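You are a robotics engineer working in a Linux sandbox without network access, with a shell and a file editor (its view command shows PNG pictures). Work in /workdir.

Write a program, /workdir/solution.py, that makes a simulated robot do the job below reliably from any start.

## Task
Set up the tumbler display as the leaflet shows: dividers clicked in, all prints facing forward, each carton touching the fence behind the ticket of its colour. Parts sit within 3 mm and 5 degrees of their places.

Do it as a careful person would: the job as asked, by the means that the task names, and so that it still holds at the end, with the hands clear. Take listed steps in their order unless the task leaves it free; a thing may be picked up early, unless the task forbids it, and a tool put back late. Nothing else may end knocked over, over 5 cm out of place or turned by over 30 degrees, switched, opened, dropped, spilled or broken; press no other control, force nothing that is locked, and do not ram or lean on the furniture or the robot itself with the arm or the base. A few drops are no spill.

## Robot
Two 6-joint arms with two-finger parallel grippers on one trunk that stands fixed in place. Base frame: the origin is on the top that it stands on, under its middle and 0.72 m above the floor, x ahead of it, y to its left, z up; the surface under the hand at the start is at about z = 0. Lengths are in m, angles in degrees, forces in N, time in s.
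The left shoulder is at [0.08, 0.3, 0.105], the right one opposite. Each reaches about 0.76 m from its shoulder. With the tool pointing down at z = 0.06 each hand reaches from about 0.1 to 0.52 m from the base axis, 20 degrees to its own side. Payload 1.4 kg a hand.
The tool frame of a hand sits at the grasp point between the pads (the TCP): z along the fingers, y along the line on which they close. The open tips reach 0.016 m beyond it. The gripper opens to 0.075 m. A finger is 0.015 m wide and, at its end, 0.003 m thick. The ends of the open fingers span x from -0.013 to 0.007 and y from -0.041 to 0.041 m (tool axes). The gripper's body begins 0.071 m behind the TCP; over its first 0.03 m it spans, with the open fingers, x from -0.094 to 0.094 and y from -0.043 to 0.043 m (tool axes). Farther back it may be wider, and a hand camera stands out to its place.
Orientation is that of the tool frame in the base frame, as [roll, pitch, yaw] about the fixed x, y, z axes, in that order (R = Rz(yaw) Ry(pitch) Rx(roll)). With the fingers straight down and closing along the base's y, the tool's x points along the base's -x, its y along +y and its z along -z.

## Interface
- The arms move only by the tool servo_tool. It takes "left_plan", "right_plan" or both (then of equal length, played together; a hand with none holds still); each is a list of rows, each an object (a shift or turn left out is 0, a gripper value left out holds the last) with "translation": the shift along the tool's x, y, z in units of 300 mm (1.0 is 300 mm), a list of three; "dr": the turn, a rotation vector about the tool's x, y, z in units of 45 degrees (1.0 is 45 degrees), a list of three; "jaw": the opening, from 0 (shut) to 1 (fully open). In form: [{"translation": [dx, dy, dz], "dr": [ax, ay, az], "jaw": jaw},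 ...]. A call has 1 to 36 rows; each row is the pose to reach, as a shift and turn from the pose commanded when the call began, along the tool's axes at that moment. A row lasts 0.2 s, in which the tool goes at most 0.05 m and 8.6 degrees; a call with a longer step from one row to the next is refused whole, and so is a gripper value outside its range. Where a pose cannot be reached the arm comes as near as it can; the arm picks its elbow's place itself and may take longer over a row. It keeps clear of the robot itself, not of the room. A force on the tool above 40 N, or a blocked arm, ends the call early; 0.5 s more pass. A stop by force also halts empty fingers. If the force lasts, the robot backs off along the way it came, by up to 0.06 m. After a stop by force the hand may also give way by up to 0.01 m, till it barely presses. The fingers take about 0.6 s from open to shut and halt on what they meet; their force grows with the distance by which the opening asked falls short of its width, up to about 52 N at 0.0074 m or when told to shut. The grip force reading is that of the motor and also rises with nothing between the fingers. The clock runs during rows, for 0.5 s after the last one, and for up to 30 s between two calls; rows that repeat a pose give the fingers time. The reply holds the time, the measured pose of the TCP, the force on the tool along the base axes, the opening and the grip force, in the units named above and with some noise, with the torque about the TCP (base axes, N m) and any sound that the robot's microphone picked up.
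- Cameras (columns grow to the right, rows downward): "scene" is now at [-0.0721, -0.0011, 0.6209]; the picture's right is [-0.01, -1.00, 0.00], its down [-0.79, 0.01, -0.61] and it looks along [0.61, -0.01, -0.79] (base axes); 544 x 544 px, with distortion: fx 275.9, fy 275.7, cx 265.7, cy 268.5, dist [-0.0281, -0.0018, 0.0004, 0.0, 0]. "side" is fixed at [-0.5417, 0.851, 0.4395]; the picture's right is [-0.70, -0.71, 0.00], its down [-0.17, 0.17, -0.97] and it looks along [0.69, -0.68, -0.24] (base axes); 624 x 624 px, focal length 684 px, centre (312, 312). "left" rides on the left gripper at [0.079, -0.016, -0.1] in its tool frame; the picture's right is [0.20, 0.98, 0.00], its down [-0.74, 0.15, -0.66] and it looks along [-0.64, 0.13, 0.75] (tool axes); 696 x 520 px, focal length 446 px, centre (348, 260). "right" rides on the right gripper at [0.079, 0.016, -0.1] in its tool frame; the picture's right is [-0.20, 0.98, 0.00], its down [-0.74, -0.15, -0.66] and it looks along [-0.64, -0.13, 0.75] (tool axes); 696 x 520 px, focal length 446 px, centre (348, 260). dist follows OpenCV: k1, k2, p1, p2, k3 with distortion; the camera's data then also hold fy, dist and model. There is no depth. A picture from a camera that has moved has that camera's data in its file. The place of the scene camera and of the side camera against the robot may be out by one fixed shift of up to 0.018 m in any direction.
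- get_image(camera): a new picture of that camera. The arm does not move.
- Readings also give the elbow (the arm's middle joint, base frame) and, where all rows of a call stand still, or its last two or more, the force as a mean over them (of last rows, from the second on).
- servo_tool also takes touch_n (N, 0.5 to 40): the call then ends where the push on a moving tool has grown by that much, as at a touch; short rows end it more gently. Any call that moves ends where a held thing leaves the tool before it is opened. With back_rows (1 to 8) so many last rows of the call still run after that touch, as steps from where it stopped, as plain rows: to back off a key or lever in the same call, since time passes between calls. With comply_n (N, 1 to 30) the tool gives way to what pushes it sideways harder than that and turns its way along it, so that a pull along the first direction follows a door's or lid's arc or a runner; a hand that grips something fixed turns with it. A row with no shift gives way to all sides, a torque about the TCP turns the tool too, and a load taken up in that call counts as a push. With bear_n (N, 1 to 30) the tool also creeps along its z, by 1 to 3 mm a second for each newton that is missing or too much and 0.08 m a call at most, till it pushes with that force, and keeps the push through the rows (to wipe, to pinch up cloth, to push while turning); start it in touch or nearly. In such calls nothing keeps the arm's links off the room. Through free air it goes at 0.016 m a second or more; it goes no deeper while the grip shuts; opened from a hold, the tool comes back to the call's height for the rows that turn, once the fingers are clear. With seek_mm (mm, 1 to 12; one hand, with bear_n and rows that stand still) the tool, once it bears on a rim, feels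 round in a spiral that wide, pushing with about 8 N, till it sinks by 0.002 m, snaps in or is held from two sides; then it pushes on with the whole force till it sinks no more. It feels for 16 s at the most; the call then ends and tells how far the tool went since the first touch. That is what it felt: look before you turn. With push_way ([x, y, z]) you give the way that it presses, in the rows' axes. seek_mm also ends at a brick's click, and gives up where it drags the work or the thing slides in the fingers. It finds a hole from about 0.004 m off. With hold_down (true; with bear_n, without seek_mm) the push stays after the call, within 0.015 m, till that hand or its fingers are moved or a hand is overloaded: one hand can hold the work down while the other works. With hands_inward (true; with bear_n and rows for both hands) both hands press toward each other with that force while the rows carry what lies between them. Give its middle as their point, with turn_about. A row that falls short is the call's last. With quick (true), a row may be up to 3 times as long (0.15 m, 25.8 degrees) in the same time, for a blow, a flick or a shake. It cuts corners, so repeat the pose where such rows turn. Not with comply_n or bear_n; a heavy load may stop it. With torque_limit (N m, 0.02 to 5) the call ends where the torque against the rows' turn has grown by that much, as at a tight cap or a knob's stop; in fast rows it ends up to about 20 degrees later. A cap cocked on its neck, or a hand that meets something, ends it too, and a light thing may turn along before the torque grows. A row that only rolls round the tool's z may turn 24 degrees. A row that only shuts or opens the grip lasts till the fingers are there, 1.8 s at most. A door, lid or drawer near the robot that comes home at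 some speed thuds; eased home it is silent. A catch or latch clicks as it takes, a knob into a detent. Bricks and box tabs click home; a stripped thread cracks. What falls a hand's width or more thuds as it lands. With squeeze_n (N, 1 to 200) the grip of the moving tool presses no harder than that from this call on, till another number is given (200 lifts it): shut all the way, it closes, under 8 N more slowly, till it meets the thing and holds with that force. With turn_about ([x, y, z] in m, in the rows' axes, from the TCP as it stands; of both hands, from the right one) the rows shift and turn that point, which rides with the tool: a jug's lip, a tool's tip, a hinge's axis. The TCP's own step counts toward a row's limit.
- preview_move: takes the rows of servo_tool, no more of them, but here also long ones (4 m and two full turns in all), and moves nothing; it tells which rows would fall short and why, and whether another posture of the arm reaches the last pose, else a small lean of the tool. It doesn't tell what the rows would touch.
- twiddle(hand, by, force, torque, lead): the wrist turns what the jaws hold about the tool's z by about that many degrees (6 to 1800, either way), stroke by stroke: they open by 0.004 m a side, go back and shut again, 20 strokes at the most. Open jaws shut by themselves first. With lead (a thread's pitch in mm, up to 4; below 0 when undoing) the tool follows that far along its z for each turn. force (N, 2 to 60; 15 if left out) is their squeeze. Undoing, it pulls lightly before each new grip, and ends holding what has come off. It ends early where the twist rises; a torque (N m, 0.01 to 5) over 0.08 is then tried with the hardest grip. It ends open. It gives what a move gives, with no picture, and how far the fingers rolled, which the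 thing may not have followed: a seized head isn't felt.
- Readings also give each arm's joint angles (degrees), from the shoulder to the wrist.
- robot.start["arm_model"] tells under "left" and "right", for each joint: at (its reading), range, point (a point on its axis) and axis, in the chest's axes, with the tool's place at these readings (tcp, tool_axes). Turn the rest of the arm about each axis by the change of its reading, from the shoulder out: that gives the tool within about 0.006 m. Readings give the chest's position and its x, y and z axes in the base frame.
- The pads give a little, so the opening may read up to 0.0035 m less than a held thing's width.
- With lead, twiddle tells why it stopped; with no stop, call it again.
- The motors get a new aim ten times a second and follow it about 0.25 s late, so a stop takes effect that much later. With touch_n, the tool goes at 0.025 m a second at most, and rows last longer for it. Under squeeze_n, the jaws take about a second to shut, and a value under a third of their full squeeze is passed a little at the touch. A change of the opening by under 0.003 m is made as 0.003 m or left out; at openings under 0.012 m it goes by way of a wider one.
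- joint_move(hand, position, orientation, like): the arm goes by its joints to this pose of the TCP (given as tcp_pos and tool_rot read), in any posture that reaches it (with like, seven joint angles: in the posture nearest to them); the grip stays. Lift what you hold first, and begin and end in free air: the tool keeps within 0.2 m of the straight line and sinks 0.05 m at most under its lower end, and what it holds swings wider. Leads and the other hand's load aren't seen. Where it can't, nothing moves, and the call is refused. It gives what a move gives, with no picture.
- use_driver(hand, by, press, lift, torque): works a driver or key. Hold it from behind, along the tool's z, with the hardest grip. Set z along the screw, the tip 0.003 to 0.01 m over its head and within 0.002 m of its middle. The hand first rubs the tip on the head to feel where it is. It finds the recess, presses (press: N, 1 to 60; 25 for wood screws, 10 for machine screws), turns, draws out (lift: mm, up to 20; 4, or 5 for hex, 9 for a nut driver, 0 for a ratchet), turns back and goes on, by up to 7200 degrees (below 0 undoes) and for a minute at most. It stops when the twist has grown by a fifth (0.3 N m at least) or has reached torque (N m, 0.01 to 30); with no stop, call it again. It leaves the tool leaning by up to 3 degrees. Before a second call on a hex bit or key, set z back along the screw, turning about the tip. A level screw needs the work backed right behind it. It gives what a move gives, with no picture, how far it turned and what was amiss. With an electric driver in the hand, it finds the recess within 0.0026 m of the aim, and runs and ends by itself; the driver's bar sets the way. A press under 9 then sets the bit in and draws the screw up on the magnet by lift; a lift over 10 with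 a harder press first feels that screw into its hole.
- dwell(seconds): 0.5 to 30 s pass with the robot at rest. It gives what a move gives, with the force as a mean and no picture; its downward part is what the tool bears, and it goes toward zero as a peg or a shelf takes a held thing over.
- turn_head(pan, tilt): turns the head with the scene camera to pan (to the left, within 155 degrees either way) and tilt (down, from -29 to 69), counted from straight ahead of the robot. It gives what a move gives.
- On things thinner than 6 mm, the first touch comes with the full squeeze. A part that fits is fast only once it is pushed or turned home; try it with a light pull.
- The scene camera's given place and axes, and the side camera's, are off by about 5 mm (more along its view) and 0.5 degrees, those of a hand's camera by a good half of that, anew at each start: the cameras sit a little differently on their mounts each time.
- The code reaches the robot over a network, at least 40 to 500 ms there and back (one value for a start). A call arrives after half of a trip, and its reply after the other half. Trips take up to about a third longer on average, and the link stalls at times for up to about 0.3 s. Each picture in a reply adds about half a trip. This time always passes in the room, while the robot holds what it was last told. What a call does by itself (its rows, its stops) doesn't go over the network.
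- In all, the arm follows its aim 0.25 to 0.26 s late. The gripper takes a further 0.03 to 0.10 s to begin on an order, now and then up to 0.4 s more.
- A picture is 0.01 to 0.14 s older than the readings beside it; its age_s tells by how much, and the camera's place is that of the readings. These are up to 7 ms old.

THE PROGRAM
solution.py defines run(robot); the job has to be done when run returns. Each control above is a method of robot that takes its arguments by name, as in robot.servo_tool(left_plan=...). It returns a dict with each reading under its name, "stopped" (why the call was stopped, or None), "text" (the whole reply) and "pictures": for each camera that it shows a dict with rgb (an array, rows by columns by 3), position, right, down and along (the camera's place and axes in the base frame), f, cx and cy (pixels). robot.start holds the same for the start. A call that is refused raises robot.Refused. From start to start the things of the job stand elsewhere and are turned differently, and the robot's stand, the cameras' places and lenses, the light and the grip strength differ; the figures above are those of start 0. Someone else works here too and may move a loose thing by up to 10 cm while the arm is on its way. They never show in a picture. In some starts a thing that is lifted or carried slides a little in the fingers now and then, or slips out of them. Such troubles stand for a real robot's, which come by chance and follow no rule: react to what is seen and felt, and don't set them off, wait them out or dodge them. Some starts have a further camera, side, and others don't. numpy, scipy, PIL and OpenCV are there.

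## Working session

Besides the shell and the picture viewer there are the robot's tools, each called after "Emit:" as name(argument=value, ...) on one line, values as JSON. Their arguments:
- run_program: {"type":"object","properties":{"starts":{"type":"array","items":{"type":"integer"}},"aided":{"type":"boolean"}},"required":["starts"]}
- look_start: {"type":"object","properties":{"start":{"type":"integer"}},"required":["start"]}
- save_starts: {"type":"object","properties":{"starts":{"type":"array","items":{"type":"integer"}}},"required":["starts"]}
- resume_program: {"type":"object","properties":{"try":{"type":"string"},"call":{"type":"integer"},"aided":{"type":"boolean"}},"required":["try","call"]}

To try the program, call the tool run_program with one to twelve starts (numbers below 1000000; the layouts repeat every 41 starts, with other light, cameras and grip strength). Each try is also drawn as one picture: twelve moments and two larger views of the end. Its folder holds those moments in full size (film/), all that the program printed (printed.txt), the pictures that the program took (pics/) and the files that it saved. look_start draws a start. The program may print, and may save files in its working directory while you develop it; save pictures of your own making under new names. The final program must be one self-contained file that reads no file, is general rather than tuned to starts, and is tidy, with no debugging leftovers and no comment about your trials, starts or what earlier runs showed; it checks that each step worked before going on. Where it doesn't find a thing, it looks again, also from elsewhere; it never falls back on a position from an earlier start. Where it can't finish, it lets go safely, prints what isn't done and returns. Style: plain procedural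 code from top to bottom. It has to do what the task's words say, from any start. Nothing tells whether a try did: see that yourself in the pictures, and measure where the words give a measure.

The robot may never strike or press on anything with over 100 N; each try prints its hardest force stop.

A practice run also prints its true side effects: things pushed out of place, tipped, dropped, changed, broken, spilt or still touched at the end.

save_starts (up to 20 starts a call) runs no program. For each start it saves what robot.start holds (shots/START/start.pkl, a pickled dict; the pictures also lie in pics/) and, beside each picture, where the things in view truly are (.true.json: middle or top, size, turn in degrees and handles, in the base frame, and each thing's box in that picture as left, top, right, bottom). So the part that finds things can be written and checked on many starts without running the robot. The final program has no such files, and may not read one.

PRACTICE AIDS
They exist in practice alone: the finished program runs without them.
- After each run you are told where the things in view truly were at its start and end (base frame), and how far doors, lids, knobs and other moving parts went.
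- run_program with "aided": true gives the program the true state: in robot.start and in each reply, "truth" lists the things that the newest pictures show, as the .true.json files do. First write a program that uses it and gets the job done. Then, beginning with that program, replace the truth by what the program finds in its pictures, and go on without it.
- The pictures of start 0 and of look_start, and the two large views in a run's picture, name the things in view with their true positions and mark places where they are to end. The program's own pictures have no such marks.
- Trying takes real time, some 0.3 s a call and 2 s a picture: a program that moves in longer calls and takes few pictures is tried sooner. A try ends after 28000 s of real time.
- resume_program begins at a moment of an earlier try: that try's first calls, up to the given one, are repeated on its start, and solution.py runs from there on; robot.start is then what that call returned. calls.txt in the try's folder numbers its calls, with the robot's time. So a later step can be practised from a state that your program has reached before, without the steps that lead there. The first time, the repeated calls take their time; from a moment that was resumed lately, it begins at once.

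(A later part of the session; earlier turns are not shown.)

```bash
cd /workdir; ls; ls src dev runs; wc -l src/*.py dev/*.py
```

```text
dev
pics
runs
shots
solution.py
src
start0
tab.py
dev:
an1.py
an10.py
an11.py
an12.py
an2.py
an3.py
an4.py
an5.py
an6.py
an7.py
an8.py
an9.py
build.py
chk.py
dbg.py
ex1.py
ex2.py
ex3.py
ex4.py
ex5.py
ex6.py
ex7.py
explib.py
f1.py
f2.py
fits.pkl
g1.py
g2.py
g3.py
kin.py
kin0.py
load.py
mont.py
plot.py
study.py
study2.py
t1.py
t2.py
views0.pkl

runs:
003_start12
005_start0
006_start0
007_start0
008_start0
009_start0
009_start7
009_start8
010_start0
011_start0

src:
a_geometry.py
b_shapes.py
c_vision.py
d_belief.py
e_motion.py
f_grasps.py
h_parts.py
   168 src/a_geometry.py
    76 src/b_shapes.py
   168 src/c_vision.py
   126 src/d_belief.py
   188 src/e_motion.py
    92 src/f_grasps.py
   101 src/h_parts.py
    15 dev/an1.py
    19 dev/an10.py
     5 dev/an11.py
    41 dev/an12.py
    14 dev/an2.py
    24 dev/an3.py
    34 dev/an4.py
    23 dev/an5.py
    11 dev/an6.py
     9 dev/an7.py
    31 dev/an8.py
    16 dev/an9.py
    10 dev/build.py
     4 dev/chk.py
    69 dev/dbg.py
    25 dev/ex1.py
    34 dev/ex2.py
    28 dev/ex3.py
    27 dev/ex4.py
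    68 dev/ex5.py
    78 dev/ex6.py
    16 dev/ex7.py
    44 dev/explib.py
    19 dev/f1.py
    58 dev/f2.py
    14 dev/g1.py
    75 dev/g2.py
    15 dev/g3.py
    51 dev/kin.py
    32 dev/kin0.py
     5 dev/load.py
     8 dev/mont.py
    16 dev/plot.py
    71 dev/study.py
    35 dev/study2.py
    23 dev/t1.py
    22 dev/t2.py
  2008 total
```

```bash
cd /workdir; cat src/a_geometry.py src/b_shapes.py
```

```text
import cv2
import numpy as np
from numpy.linalg import inv, norm
from scipy.ndimage import map_coordinates
from scipy.spatial.transform import Rotation

MM, DEG = 0.001, np.pi / 180
RANDOM = np.random.default_rng(1)

# ---------------------------------------------------------------- poses


def turn(axis, angle):
    """The pose (or poses) turned about the x, y or z axis."""
    angle = np.asarray(angle, float)
    T = np.zeros(angle.shape + (4, 4))
    i, j = (axis + 1) % 3, (axis + 2) % 3
    T[..., axis, axis] = T[..., 3, 3] = 1
    T[..., i, i] = T[..., j, j] = np.cos(angle)
    T[..., j, i] = np.sin(angle)
    T[..., i, j] = -np.sin(angle)
    return T


def shift(x=0.0, y=0.0, z=0.0):
    p = np.stack(np.broadcast_arrays(x, y, z), -1)
    T = np.zeros(p.shape[:-1] + (4, 4)) + np.eye(4)
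    T[..., :3, 3] = p
    return T


def place(x, y, yaw, z=0.0):
    return shift(x, y, z) @ turn(2, yaw)


def pose(R, p):
    T = np.eye(4)
    T[:3, :3], T[:3, 3] = Rotation.from_matrix(R).as_matrix(), p
    return T


def nudge(v):
    """The pose for a shift v[:3] and a rotation vector v[3:]."""
    T = shift(*v[:3])
    T[:3, :3] = Rotation.from_rotvec(v[3:]).as_matrix()
    return T


def twist(T):
    """The shift and the rotation vector of a pose."""
    return np.r_[T[:3, 3], Rotation.from_matrix(T[:3, :3]).as_rotvec()]


def carry(T, points):
    return points @ np.swapaxes(T[..., :3, :3], -1, -2) + T[..., None, :3, 3]


def yaw_of(T):
    return np.arctan2(T[..., 1, 0], T[..., 0, 0])


def wrap(angle):
    return (angle + np.pi) % (2 * np.pi) - np.pi


# ---------------------------------------------------------------- the arms

HANDS = ('left', 'right')
SIDE = {'left': -1, 'right': 1}
BASE = {'left': np.array([0.06, 0.3, 0.105]), 'right': np.array([0.06, -0.3, 0.105])}
SHOULDER, UPPER, FORE, WRIST, BEND = 0.02, 0.264, 0.25224, 0.0745, 0.24005
TOOL = np.array([0.044, 0.0, 0.1657])
LOW = np.array([-148, -88, 22, -88, -80, -118]) * DEG
HIGH = np.array([148, 118, 175, 88, 80, 118]) * DEG
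OPENING = 0.075


def joint_frames(hand, q):
    """The frame after each of the six joints, and then the tool."""
    q = np.moveaxis(np.asarray(q, float), -1, 0)
    frames = [shift(*BASE[hand]) @ turn(2, q[0])]
    frames.append(frames[-1] @ shift(SHOULDER) @ turn(1, q[1]))
    frames.append(frames[-1] @ shift(z=UPPER) @ turn(1, q[2] - BEND))
    frames.append(frames[-1] @ shift(z=FORE) @ turn(1, q[3] + BEND))
    frames.append(frames[-1] @ shift(z=WRIST) @ turn(0, q[4]))
    frames.append(frames[-1] @ turn(2, q[5]))
    return frames + [frames[-1] @ shift(*TOOL)]


def fk(hand, q):
    return joint_frames(hand, q)[6]


def ik(hand, T):
    """Joint angles for tool poses. A pose out of reach gives an elbow beyond its limit."""
    R = T[..., :3, :3]
    w = T[..., :3, 3] - R @ TOOL - BASE[hand]
    pan = np.arctan2(w[..., 1], w[..., 0])
    M = turn(2, -pan)[..., :3, :3] @ R
    pitch = np.arctan2(M[..., 0, 2], M[..., 2, 2]) % (2 * np.pi)
    r = np.hypot(w[..., 0], w[..., 1]) - SHOULDER - WRIST * np.sin(pitch)
    z = w[..., 2] - WRIST * np.cos(pitch)
    elbow = np.arccos(np.clip((r * r + z * z - UPPER ** 2 - FORE ** 2) / (2 * UPPER * FORE), -1, 1))
    lift = np.arctan2(r, z) - np.arctan2(FORE * np.sin(elbow), UPPER + FORE * np.cos(elbow))
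    return np.stack([pan, lift, elbow + BEND, pitch - lift - elbow - BEND,
                     -np.arcsin(np.clip(M[..., 1, 2], -1, 1)), np.arctan2(M[..., 1, 0], M[..., 1, 1])], -1)


def jacobian(hand, q):
    """Shift and turn of the tool, along the base axes, for a turn of each joint."""
    frames = joint_frames(hand, q)
    axes = np.stack([F[..., :3, k] for F, k in zip(frames, (2, 1, 1, 1, 0, 2))], -2)
    levers = frames[6][..., None, :3, 3] - np.stack([F[..., :3, 3] for F in frames[:6]], -2)
    return np.swapaxes(np.concatenate([np.cross(axes, levers), axes], -1), -1, -2)


def slack(q):
    """Degrees that are left to the nearest joint limit."""
    return np.minimum(q - LOW, HIGH - q).min(-1) / DEG


def camera_mount(hand):
    s = SIDE[hand]
    R = [[-0.2029 * s, -0.7386, -0.6429], [0.9792, -0.153 * s, -0.1332 * s], [0, -0.6565, 0.7543]]
    return pose(R, (0.0787, 0.01625 * s, -0.1))


# Balls (x, y, z, radius in mm) that cover the links, by the frame that they ride in.
LINK_BALLS = {1: [(0, 0, 70, 48), (0, 0, 130, 48), (0, 0, 190, 48), (0, 0, 264, 62)],
              2: [(-40, 0, 50, 50), (-32, 0, 105, 40), (-22, 0, 155, 40), (-11, 0, 205, 40), (0, 0, 252, 48)],
              3: [(-50, 0, 74, 38), (-72, 0, 74, 36), (-45, 0, 30, 30)]}
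FINGER_BALLS = [(1, 0, 11, 5), (1, 1, 0, 6), (-8, 1, 0, 5), (0, 2, -15, 8), (-16, 2, -15, 8), (-3, 6, -32, 11),
                (-27, 6, -32, 11), (-6, 11, -52, 14), (-30, 11, -52, 14), (-48, 11, -55, 14)]


def hand_balls(hand, width):
    s = SIDE[hand]
    balls = [(x, k * (y + width / 2 / MM), z, r) for x, y, z, r in FINGER_BALLS for k in (-1, 1)]
    balls += [(x, y, -81, 21) for x in (-11, -44, -77) for y in (-28, 0, 28)]
    balls += [(-44, 0, z, 32) for z in (-115, -145, -175, -195)]
    balls += [(88, 18 * s, -113, 21), (58, 14 * s, -117, 12), (34, 10 * s, -119, 12), (8, 6 * s, -120, 12)]
    return np.array(balls) * MM


def arm_balls(hand, q, at_tool):
    """Centres and radii of the balls of a whole arm, with the given ones at its tool."""
    frames = joint_frames(hand, q)
    parts = [(frames[k], np.array(b) * MM) for k, b in LINK_BALLS.items()] + [(frames[6], at_tool)]
    return np.concatenate([carry(T, b[:, :3]) for T, b in parts], -2), np.concatenate([b[:, 3] for _, b in parts])


def box(T, size, at=(0, 0, 0)):
    """A box of a size in mm that stands on the point `at` (mm) of the frame T."""
    half = np.array(size) * MM / 2
    return inv(T @ shift(*np.array(at) * MM) @ shift(z=half[2])), half


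def gap(centres, radii, boxes):
    """The least distance between each set of balls and the boxes."""
    points = np.ascontiguousarray(centres.reshape(-1, 3).T, np.float32)
    least = np.ones(points.shape[1], np.float32)
    for to_box, half in boxes:
        to_box = to_box.astype(np.float32)
        d = np.abs(to_box[:3, :3] @ points + to_box[:3, 3:]) - half[:, None].astype(np.float32)
        out = np.maximum(d, 0)
        least = np.minimum(least, np.sqrt((out * out).sum(0)) + np.minimum(d.max(0), 0))
    return (least.reshape(centres.shape[:-1]) - radii).min(-1)

# ---------------------------------------------------------------- shapes of the things
# In mm, in a frame at the middle of a thing's foot: x along it, z up, its front toward -y.

SIZE = {'deck': (250, 172, 18), 'header': (210, 4, 190), 'divider': (108, 4, 56), 'fence': (210, 3, 36),
        'ticket': (48, 3, 38), 'carton': (56, 56, 125)}
RIDGE = ((224, 12, 38), (0, 72, 0))
# Slots in the deck: middle, length along x and y, and height of the rim.
DECK_SLOTS = ([(0, 72, 211.4, 5.2, 38), (0, -52, 211.6, 4.2, 18)]
              + [(x, 8, 5.2, 81.2, 18) for x in (-99, -33, 33, 99)] + [(x, -75, 49.3, 4.2, 18) for x in (-66, 0, 66)])


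def ring(x, y, length, width, z):
    corners = [(x + a * length / 2, y + b * width / 2, z) for a, b in ((-1, -1), (1, -1), (1, 1), (-1, 1))]
    return [(corners[i - 1], corners[i]) for i in range(4)]


def box_edges(size, at=(0, 0, 0)):
    low, high = ring(at[0], at[1], *size[:2], at[2]), ring(at[0], at[1], *size[:2], at[2] + size[2])
    return low + high + [(a[0], b[0]) for a, b in zip(low, high)]


def shape(edges, blocks, step=4, darks=()):
    """Points along the edges with their directions, and the solid blocks.
    A dark edge has a dark hollow to its left, seen from above."""
    points, ways, dark = [], [], []
    for k, (a, b) in enumerate(np.array(list(edges) + list(darks), float)):
        n = max(1, int(norm(b - a) / step))
        points += [a + (b - a) * (i + 0.5) / n for i in range(n)]
        ways += [(b - a) / norm(b - a)] * n
        dark += [k >= len(edges)] * n
    return {'points': np.array(points) * MM, 'ways': np.array(ways), 'dark': np.array(dark), 'blocks': blocks}


def plate(size, radius=0, tab=None):
    """An upright plate with round upper corners, which may stand on a tab (length, height)."""
    length, thick, height = size
    foot, low = tab or (length, 0)
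    half = [(0, 0), (foot / 2, 0), (foot / 2, low), (length / 2, low)]
    half += [(length / 2 - radius * (1 - np.cos(a)), height - radius * (1 - np.sin(a))) for a in np.arange(4) * 30 * DEG]
    half.append((0, height))
    lines = [(a, b) for a, b in zip(half, half[1:]) if a != b]
    edges = [((k * a[0], y, a[1]), (k * b[0], y, b[1])) for a, b in lines for k in (-1, 1) for y in (-thick / 2, thick / 2)]
    corners = {half[1], half[3], half[-2]} - ({half[-2]} if radius else set())
    edges += [((k * x, -thick / 2, z), (k * x, thick / 2, z)) for x, z in corners for k in (-1, 1)]
    blocks = [((min(foot, length - 2 * radius), thick, height), (0, 0, 0)),
              ((length, thick, height - low - radius), (0, 0, low))]
    return shape(edges, blocks[:2 if radius else 1], 2 + length / 100)


def joined(parts):
    """One shape for several, each at its pose."""
    return {'points': np.vstack([carry(T, part['points']) for part, T in parts]),
            'ways': np.vstack([part['ways'] @ T[:3, :3].T for part, T in parts]),
            'dark': np.concatenate([part['dark'] for part, _ in parts])}


def block(size, at=(0, 0, 0)):
    return shape(box_edges(size, at), [(size, at)], 3)


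SHAPES = {
    'deck': shape(box_edges(SIZE['deck']) + box_edges((224, 12, 20), (0, 72, 18)) + [((-125, -64, 18), (125, -64, 18))],
                  [(SIZE['deck'], (0, 0, 0)), RIDGE], 5, sum((ring(*slot) for slot in DECK_SLOTS), [])),
    'header': plate(SIZE['header']),
    'divider': plate(SIZE['divider'], 11.5, (80, 10)),
    'fence': plate(SIZE['fence'], 5),
    'ticket': plate(SIZE['ticket']),
    'carton': block(SIZE['carton']),
    'header rack': block((227, 71, 21), (0, -22.5, 0)),
    'divider rack': block((100, 150, 15.5)),
    'ticket rack': block((190, 19, 15)),
}

# Room that the arms stay out of: what stands behind the header's rack and behind the leaflet isn't known.
KEEP_OUT = {'header rack': [((700, 400, 150), (-100, 320, 0))], 'leaflet': [((420, 300, 250), (0, 250, 0))]}
```

```bash
cd /workdir; cat src/c_vision.py src/d_belief.py
```

```text
# ---------------------------------------------------------------- fitting shapes to pictures

WAYS = 8
FINGER_PARTS = [[(5, 0, 16), (6.3, 3, 16), (-7, 0, 16), (-7, 3, 16), (6.3, 7.5, -11), (6.3, 0, -11), (-29, 0, -11)],
                [(6.3, 7.5, -11), (6.3, 0, -11), (-29, 0, -11), (6.5, 29, -62), (6.5, 0, -62), (-70, 0, -62)]]


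def make_view(picture):
    """Prepares a picture: straightened, with the distance to the nearest edge of each direction."""
    rgb = np.ascontiguousarray(picture['rgb'], np.uint8)
    K = np.array([[picture['f'], 0, picture['cx']], [0, picture.get('fy', picture['f']), picture['cy']], [0, 0, 1]])
    clear = np.zeros(rgb.shape[:2], np.uint8)
    clear[4:-4, 4:-4] = 1
    if picture.get('dist') is not None:
        rgb, clear = (cv2.undistort(a, K, np.array(picture['dist'], float)) for a in (rgb, clear))
    smooth = cv2.GaussianBlur(rgb.astype(np.float32), (0, 0), 0.8)
    tone = np.sqrt(smooth + 12) * 0.2
    gx, gy = cv2.Sobel(tone, -1, 1, 0) / 4, cv2.Sobel(tone, -1, 0, 1) / 4
    best = (gx * gx + gy * gy).argmax(2)[..., None]
    gx, gy = (np.take_along_axis(g, best, 2)[..., 0] for g in (gx, gy))
    weak = max(0.03, 3.5 * np.median(np.hypot(gx, gy)))
    edge = cv2.Canny((gx * 4000).astype(np.int16), (gy * 4000).astype(np.int16), weak * 4000, weak * 6500,
                     L2gradient=True) > 0
    way = np.arctan2(gy, gx) * WAYS / np.pi
    far = [cv2.distanceTransform((~(edge & (np.abs((way - k + WAYS / 2) % WAYS - WAYS / 2) < 0.85))).astype(np.uint8),
                                 cv2.DIST_L2, 3) for k in range(WAYS)]
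    T = pose(np.c_[picture['right'], picture['down'], picture['along']], picture['position'])
    return {'rgb': smooth, 'tone': tone, 'far': np.stack(far), 'weak': weak, 'K': K, 'T': T, 'clear': clear > 0}


def project(view, points):
    """Pixels of points that are given in the camera's frame."""
    return points[..., :2] / np.maximum(points[..., 2:], 0.005) * np.diag(view['K'])[:2] + view['K'][:2, 2]


def pixel(image, uv):
    """The image's values at these pixels; the border stands for what lies outside."""
    u = np.clip(np.rint(uv[..., 0]), 0, image.shape[1] - 1).astype(int)
    v = np.clip(np.rint(uv[..., 1]), 0, image.shape[0] - 1).astype(int)
    return image[v, u]


def mask_fingers(view, mount, width):
    mask = np.zeros(view['clear'].shape, np.uint8)
    for part in FINGER_PARTS:
        for side in (-1, 1):
            corners = (np.array(part) * MM + (0, width / 2, 0)) * (1, side, 1)
            cv2.fillConvexPoly(mask, cv2.convexHull(project(view, carry(inv(mount), corners)).astype(np.int32)), 1)
    mask[455:] = 1
    view['clear'] &= cv2.dilate(mask, np.ones((11, 11))) == 0


def hidden(points, eye, boxes):
    """Which of the points the boxes hide from the eye."""
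    out = np.zeros(len(points), bool)
    for to_box, half in boxes:
        p = carry(to_box, points)
        ray = carry(to_box, eye[None]) - p + 1e-12
        a, b = (0.0001 - half - p) / ray, (half - 0.0001 - p) / ray
        enter, leave = np.minimum(a, b).max(1), np.maximum(a, b).min(1)
        out |= (enter < leave) & (leave > 0) & (enter < 1)
    return out


def small_moves(v):
    """Poses for many shifts v[:, :3] and rotation vectors v[:, 3:]."""
    T = shift(*v[:, :3].T)
    T[:, :3, :3] = Rotation.from_rotvec(v[:, 3:]).as_matrix()
    return T


def in_sight(view, model, T, boxes):
    """The model's points that the camera can see with the thing at T, in its frame: which, where, and normals."""
    points = carry(T, model['points'])
    uv = project(view, points)
    along = project(view, points + model['ways'] @ T[:3, :3].T * MM) - uv
    normals = along[:, ::-1] * (1, -1) / (norm(along, axis=1)[:, None] + 1e-9)
    seen = (points[:, 2] > 0.02) & pixel(view['clear'], uv) & (norm(along, axis=1) * points[:, 2] > 0.06)
    seen[seen] = ~hidden(model['points'][seen], inv(T)[:3, 3], boxes)
    return np.flatnonzero(seen), uv[seen], normals[seen]


def edge_offsets(view, uv, normals, dark, reach):
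    """How far along its normal each point lies from an edge in the picture, and whether there is one."""
    steps = np.arange(-reach - 1.5, reach + 1.6, 0.5)
    at = (uv[:, None] + steps[:, None] * normals[:, None]).astype(np.float32)
    side = (normals[:, None, ::-1] * (1.2, -1.2)).astype(np.float32)
    line = sum(cv2.remap(view['tone'], at + k * side, None, cv2.INTER_LINEAR, borderMode=cv2.BORDER_REPLICATE)
               for k in (-1, 0, 1)) / 3
    change = line[:, 4:] - line[:, :-4]
    strength = np.where(dark[:, None], -change.mean(2), np.sqrt((change ** 2).mean(2)))
    steps, mid = steps[3:-3], strength[:, 1:-1]
    peak = (mid >= strength[:, :-2]) & (mid > strength[:, 2:]) & (mid > 0.6 * view['weak'])
    k = (peak * np.sqrt(np.abs(mid)) * np.exp(-(steps / reach) ** 2)).argmax(1)
    rows = np.arange(len(k))
    a, b, c = strength[rows, k], strength[rows, k + 1], strength[rows, k + 2]
    return steps[k] + np.clip(0.25 * (a - c) / (a - 2 * b + c - 1e-9), -0.5, 0.5), peak[rows, k]


def refine(view, model, T, spread, z, boxes):
    """Draws the model onto the edges near it. The pose is T moved by spread @ z, with z of unit variance."""
    info, share, count = np.eye(len(z)), 0.0, 0
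    for reach in (5, 3.5, 2.5, 2):
        now = T @ nudge(spread @ z)
        k, uv, normals = in_sight(view, model, now, boxes)
        if len(k) < 8:
            return z, info, 0.0, 0
        offsets, found = edge_offsets(view, uv, normals, model['dark'][k], reach)
        tries = T @ small_moves((z + 0.001 * np.eye(len(z))) @ spread.T)
        J = ((project(view, carry(tries, model['points'][k])) - uv) * normals).sum(2).T / 0.001
        step = np.zeros(len(z))
        for _ in range(4):
            miss = offsets - J @ step
            weight = found / (1 + (miss * 4 / reach) ** 2) / (1 + len(k) / 150)
            info = np.eye(len(z)) + J.T @ (J * weight[:, None])
            step = np.linalg.solve(info, J.T @ (weight * offsets) - z)
        z = z + step
        share, count = np.mean(found * np.exp(-(offsets - J @ step) ** 2 / 2)), len(k)
    return z, info, share, count


def fit(view, model, T, spread, boxes):
    """Finds a thing near the pose T in the camera's frame; the columns of spread are its likely errors.
    The boxes, in the thing's frame, may hide it. Gives z, its information, the share of the
    edge points that were found and their number."""
    n = spread.shape[1]
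    k, uv, normals = in_sight(view, model, T, boxes)
    if len(k) < 8:
        return np.zeros(n), np.eye(n), 0.0, 0
    some = RANDOM.permutation(len(k))[:160]
    points = model['points'][k[some]].astype(np.float32)
    ways = np.rint(np.arctan2(normals[some, 1], normals[some, 0]) * WAYS / np.pi).astype(int) % WAYS
    J = (project(view, carry(T @ small_moves(0.01 * spread.T), points)) - uv[some]).reshape(n, -1) / 0.01
    sizes, axes = np.linalg.eigh(J @ J.T / len(some))
    sizes = np.sqrt(np.maximum(sizes, 1e-9))
    axes, sizes = axes[:, sizes > 0.5], sizes[sizes > 0.5]
    far = np.where(view['clear'], view['far'], -1).reshape(-1, view['far'].shape[2])
    Z, blur = np.zeros((1, len(sizes))), max(sizes.max(initial=0), 2.0)
    scatter, many = np.full(len(sizes), 1.3), 3000 if blur > 8 else 600
    while blur > 2:
        blur = max(min(blur * 0.5, 16), 2)
        Z = np.vstack([Z, Z[RANDOM.integers(len(Z), size=many)] + RANDOM.normal(size=(many, len(sizes))) * scatter])
        at = project(view, carry((T @ small_moves(Z @ (spread @ axes).T)).astype(np.float32), points))
        at[..., 1] = np.clip(at[..., 1], 0, len(view['clear']) - 1) + ways * len(view['clear'])
        distance = pixel(far, at)
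        score = np.where(distance < 0, 0.3, np.maximum(0, 1 - distance / (2 * blur))).mean(1) - 0.003 * (Z * Z).sum(1)
        order = np.argsort(-score)[:300]
        kept = []
        for i in order:
            if len(kept) < 12 and all(norm((Z[i] - Z[j]) * sizes) > blur for j in kept):
                kept.append(i)
        Z, scatter, many = Z[kept], np.minimum(0.55 * blur / sizes, 0.7), 1200
    fits = [refine(view, model, T, spread, axes @ z, boxes) for z in Z[:4]]
    return max(fits, key=lambda f: f[2] * min(1, f[3] / len(k)) ** 0.5 - 0.003 * f[0] @ f[0])


def finger_shape(hand, width):
    """The edges of the two fingers that stand out against the room in the hand's camera, in the tool's frame."""
    edges = []
    for side in (-1, 1):
        lines = [((6.1, 3.4, 12.5), (6.3, 7, -8)), ((6.3, 8.9, -14.5), (6.5, 19, -39))]
        if side * SIDE[hand] * 0.01625 < width / 2 - 0.004:
            lines += [((2.8, 0, 16.1), (-4.9, 0, 16)), ((-9.7, 0.1, 12.5), (-38.9, 1.1, -23.2))]
        for k, line in enumerate(lines):
            line = (np.array(line) + (0, width / 2 / MM, 0)) * (1, side, 1)
            edges.append(line[::side if k > 1 else -side])
    return shape([], [], 1.5, edges)

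# ---------------------------------------------------------------- what is known of the room
# A Kalman filter holds the errors of the arms' joints and the poses of the cameras and the things.
# Each thing rides on another ('on'): on the table (None), a rack, the deck or a hand.

THINGS = {}
ARMS = {}
WORLD = {'robot': None, 'errors': np.zeros((0, 0))}
JOINT_ERRORS = np.array([0.8, 0.7, 1.2, 1.6, 1.4, 2.6]) * DEG
JOINT_DRIFT = np.array([0.15, 0.15, 0.2, 0.25, 0.25, 0.25]) * DEG
# Mass (kg) and its middle for the links, by the frame that they ride in; how far each joint bends for a N m.
MASSES = {1: (1.5, (0, 0, 0.13)), 2: (1.0, (-0.02, 0, 0.13)), 3: (0.45, (-0.04, 0, 0.04)), 5: (0.9, (0, 0, 0.05))}
FLEX = np.array([0.05, 0.06, 0.2, 0.3, 0.5, 0.5]) * DEG


def new_slot():
    WORLD['errors'] = np.pad(WORLD['errors'], (0, 6))
    return slice(len(WORLD['errors']) - 6, len(WORLD['errors']))


def doubt(name, sizes):
    """Adds to the uncertainty of a thing: mm along and degrees about its own axes."""
    slot = THINGS[name]['slot']
    WORLD['errors'][slot, slot] += np.diag((np.array(sizes) * np.repeat([MM, DEG], 3)) ** 2)


def set_thing(name, on, at, sizes, **more):
    """Puts a thing at a pose on another, with this uncertainty."""
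    if name not in THINGS:
        THINGS[name] = {'slot': new_slot(), 'shape': None, 'kind': None}
    THINGS[name].update(on=on, at=at, **more)
    WORLD['errors'][THINGS[name]['slot']] = WORLD['errors'][:, THINGS[name]['slot']] = 0
    doubt(name, sizes)


def move_to(name, on, sizes):
    """Lets a thing ride on another from now on."""
    set_thing(name, on, inv(pose_of(on)) @ pose_of(name), sizes)


def sag(hand, q):
    """How far the joints bend, unseen by their motors, under the arm's weight."""
    frames, J = joint_frames(hand, q), jacobian(hand, q)
    torque = np.zeros(np.shape(q))
    for k, (mass, middle) in MASSES.items():
        lever = carry(frames[k], np.array([middle])) - frames[6][..., None, :3, 3]
        rise = J[..., 2, :] + J[..., 3, :] * lever[..., 1] - J[..., 4, :] * lever[..., 0]
        torque -= 9.81 * mass * rise * (np.arange(6) <= k)
    return FLEX * torque


def true_angles(hand):
    return ARMS[hand]['q'] + ARMS[hand]['bias'] + sag(hand, ARMS[hand]['q'])


def motor_angles(hand, q):
    return q - ARMS[hand]['bias'] - sag(hand, q)


def pose_of(name):
    if name is None:
        return np.eye(4)
    if name in HANDS:
        return fk(name, true_angles(name))
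    return pose_of(THINGS[name]['on']) @ THINGS[name]['at']


def outward(T):
    """Turns small shifts and turns in the frame T into those of the outer frame."""
    R = T[:3, :3]
    return np.block([[R, np.cross(T[:3, 3], R.T).T], [np.zeros((3, 3)), R]])


def errors_of(name):
    """How each error in the filter shifts and turns a thing, in the base frame."""
    if name is None:
        return np.zeros((6, len(WORLD['errors'])))
    if name in HANDS:
        A = errors_of(None)
        A[:, ARMS[name]['slot']] = outward(shift(*pose_of(name)[:3, 3])) @ jacobian(name, true_angles(name))
        return A
    A = errors_of(THINGS[name]['on'])
    A[:, THINGS[name]['slot']] = outward(pose_of(name))
    return A


def boxes_of(names):
    return [box(pose_of(name), *part) for name in names if THINGS[name]['shape']
            for part in THINGS[name]['shape']['blocks']]


def locate(view, name, least=0.5, count=30):
    """Looks for a thing in a view, near where it should be, and learns from it. Tells whether it is there."""
    camera, P, here = view['camera'], WORLD['errors'], pose_of(name)
    T = inv(pose_of(camera)) @ here
    A = outward(inv(here)) @ (errors_of(name) - errors_of(camera))
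    spread = np.linalg.cholesky(A @ P @ A.T + np.diag(np.repeat([0.05 * MM, 0.03 * DEG], 3) ** 2))
    boxes = [(to_box @ here, half) for to_box, half in boxes_of(THINGS)]
    model = joined([(THINGS[name]['shape'], np.eye(4))] + [(part['shape'], part['at']) for part in THINGS.values()
                                                         if part['on'] == name and name != 'deck'])
    z, info, share, seen = fit(view, model, T, spread, boxes)
    found = share >= least and seen >= count and z @ z < 40
    DEV.located(view, name, model, T, T @ nudge(spread @ z), boxes, share, seen, z, found)  #D
    if found:
        gain = P @ A.T @ inv(spread).T
        for _ in range(2):
            left = twist(inv(T) @ (T @ nudge(spread @ z))) - twist(inv(T) @ inv(pose_of(camera)) @ pose_of(name))
            change = gain @ np.linalg.solve(spread, left)
            for thing in THINGS.values():
                thing['at'] = thing['at'] @ nudge(change[thing['slot']])
            for arm in ARMS.values():
                arm['bias'] = arm['bias'] + change[arm['slot']]
        WORLD['errors'] = P - gain @ (np.eye(6) - inv(info)) @ gain.T
    return found


def take_view(hand):
    """A picture from a hand's camera. The joints' errors drift as the arm moves."""
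    arm, camera = ARMS[hand], hand + ' camera'
    view = make_view(WORLD['robot'].get_image(camera=hand)['pictures'][hand])
    arm['q'] = ik(hand, view['T'] @ inv(camera_mount(hand)))
    drift = 0.15 + min(1.0, norm(arm['q'] - arm['seen']) / (30 * DEG))
    WORLD['errors'][arm['slot'], arm['slot']] += np.diag(JOINT_DRIFT ** 2) * drift
    arm['seen'], view['camera'], view['bare'] = arm['q'], camera, view['clear'].copy()
    mask_fingers(view, THINGS[camera]['at'], arm['width'])
    return view
```

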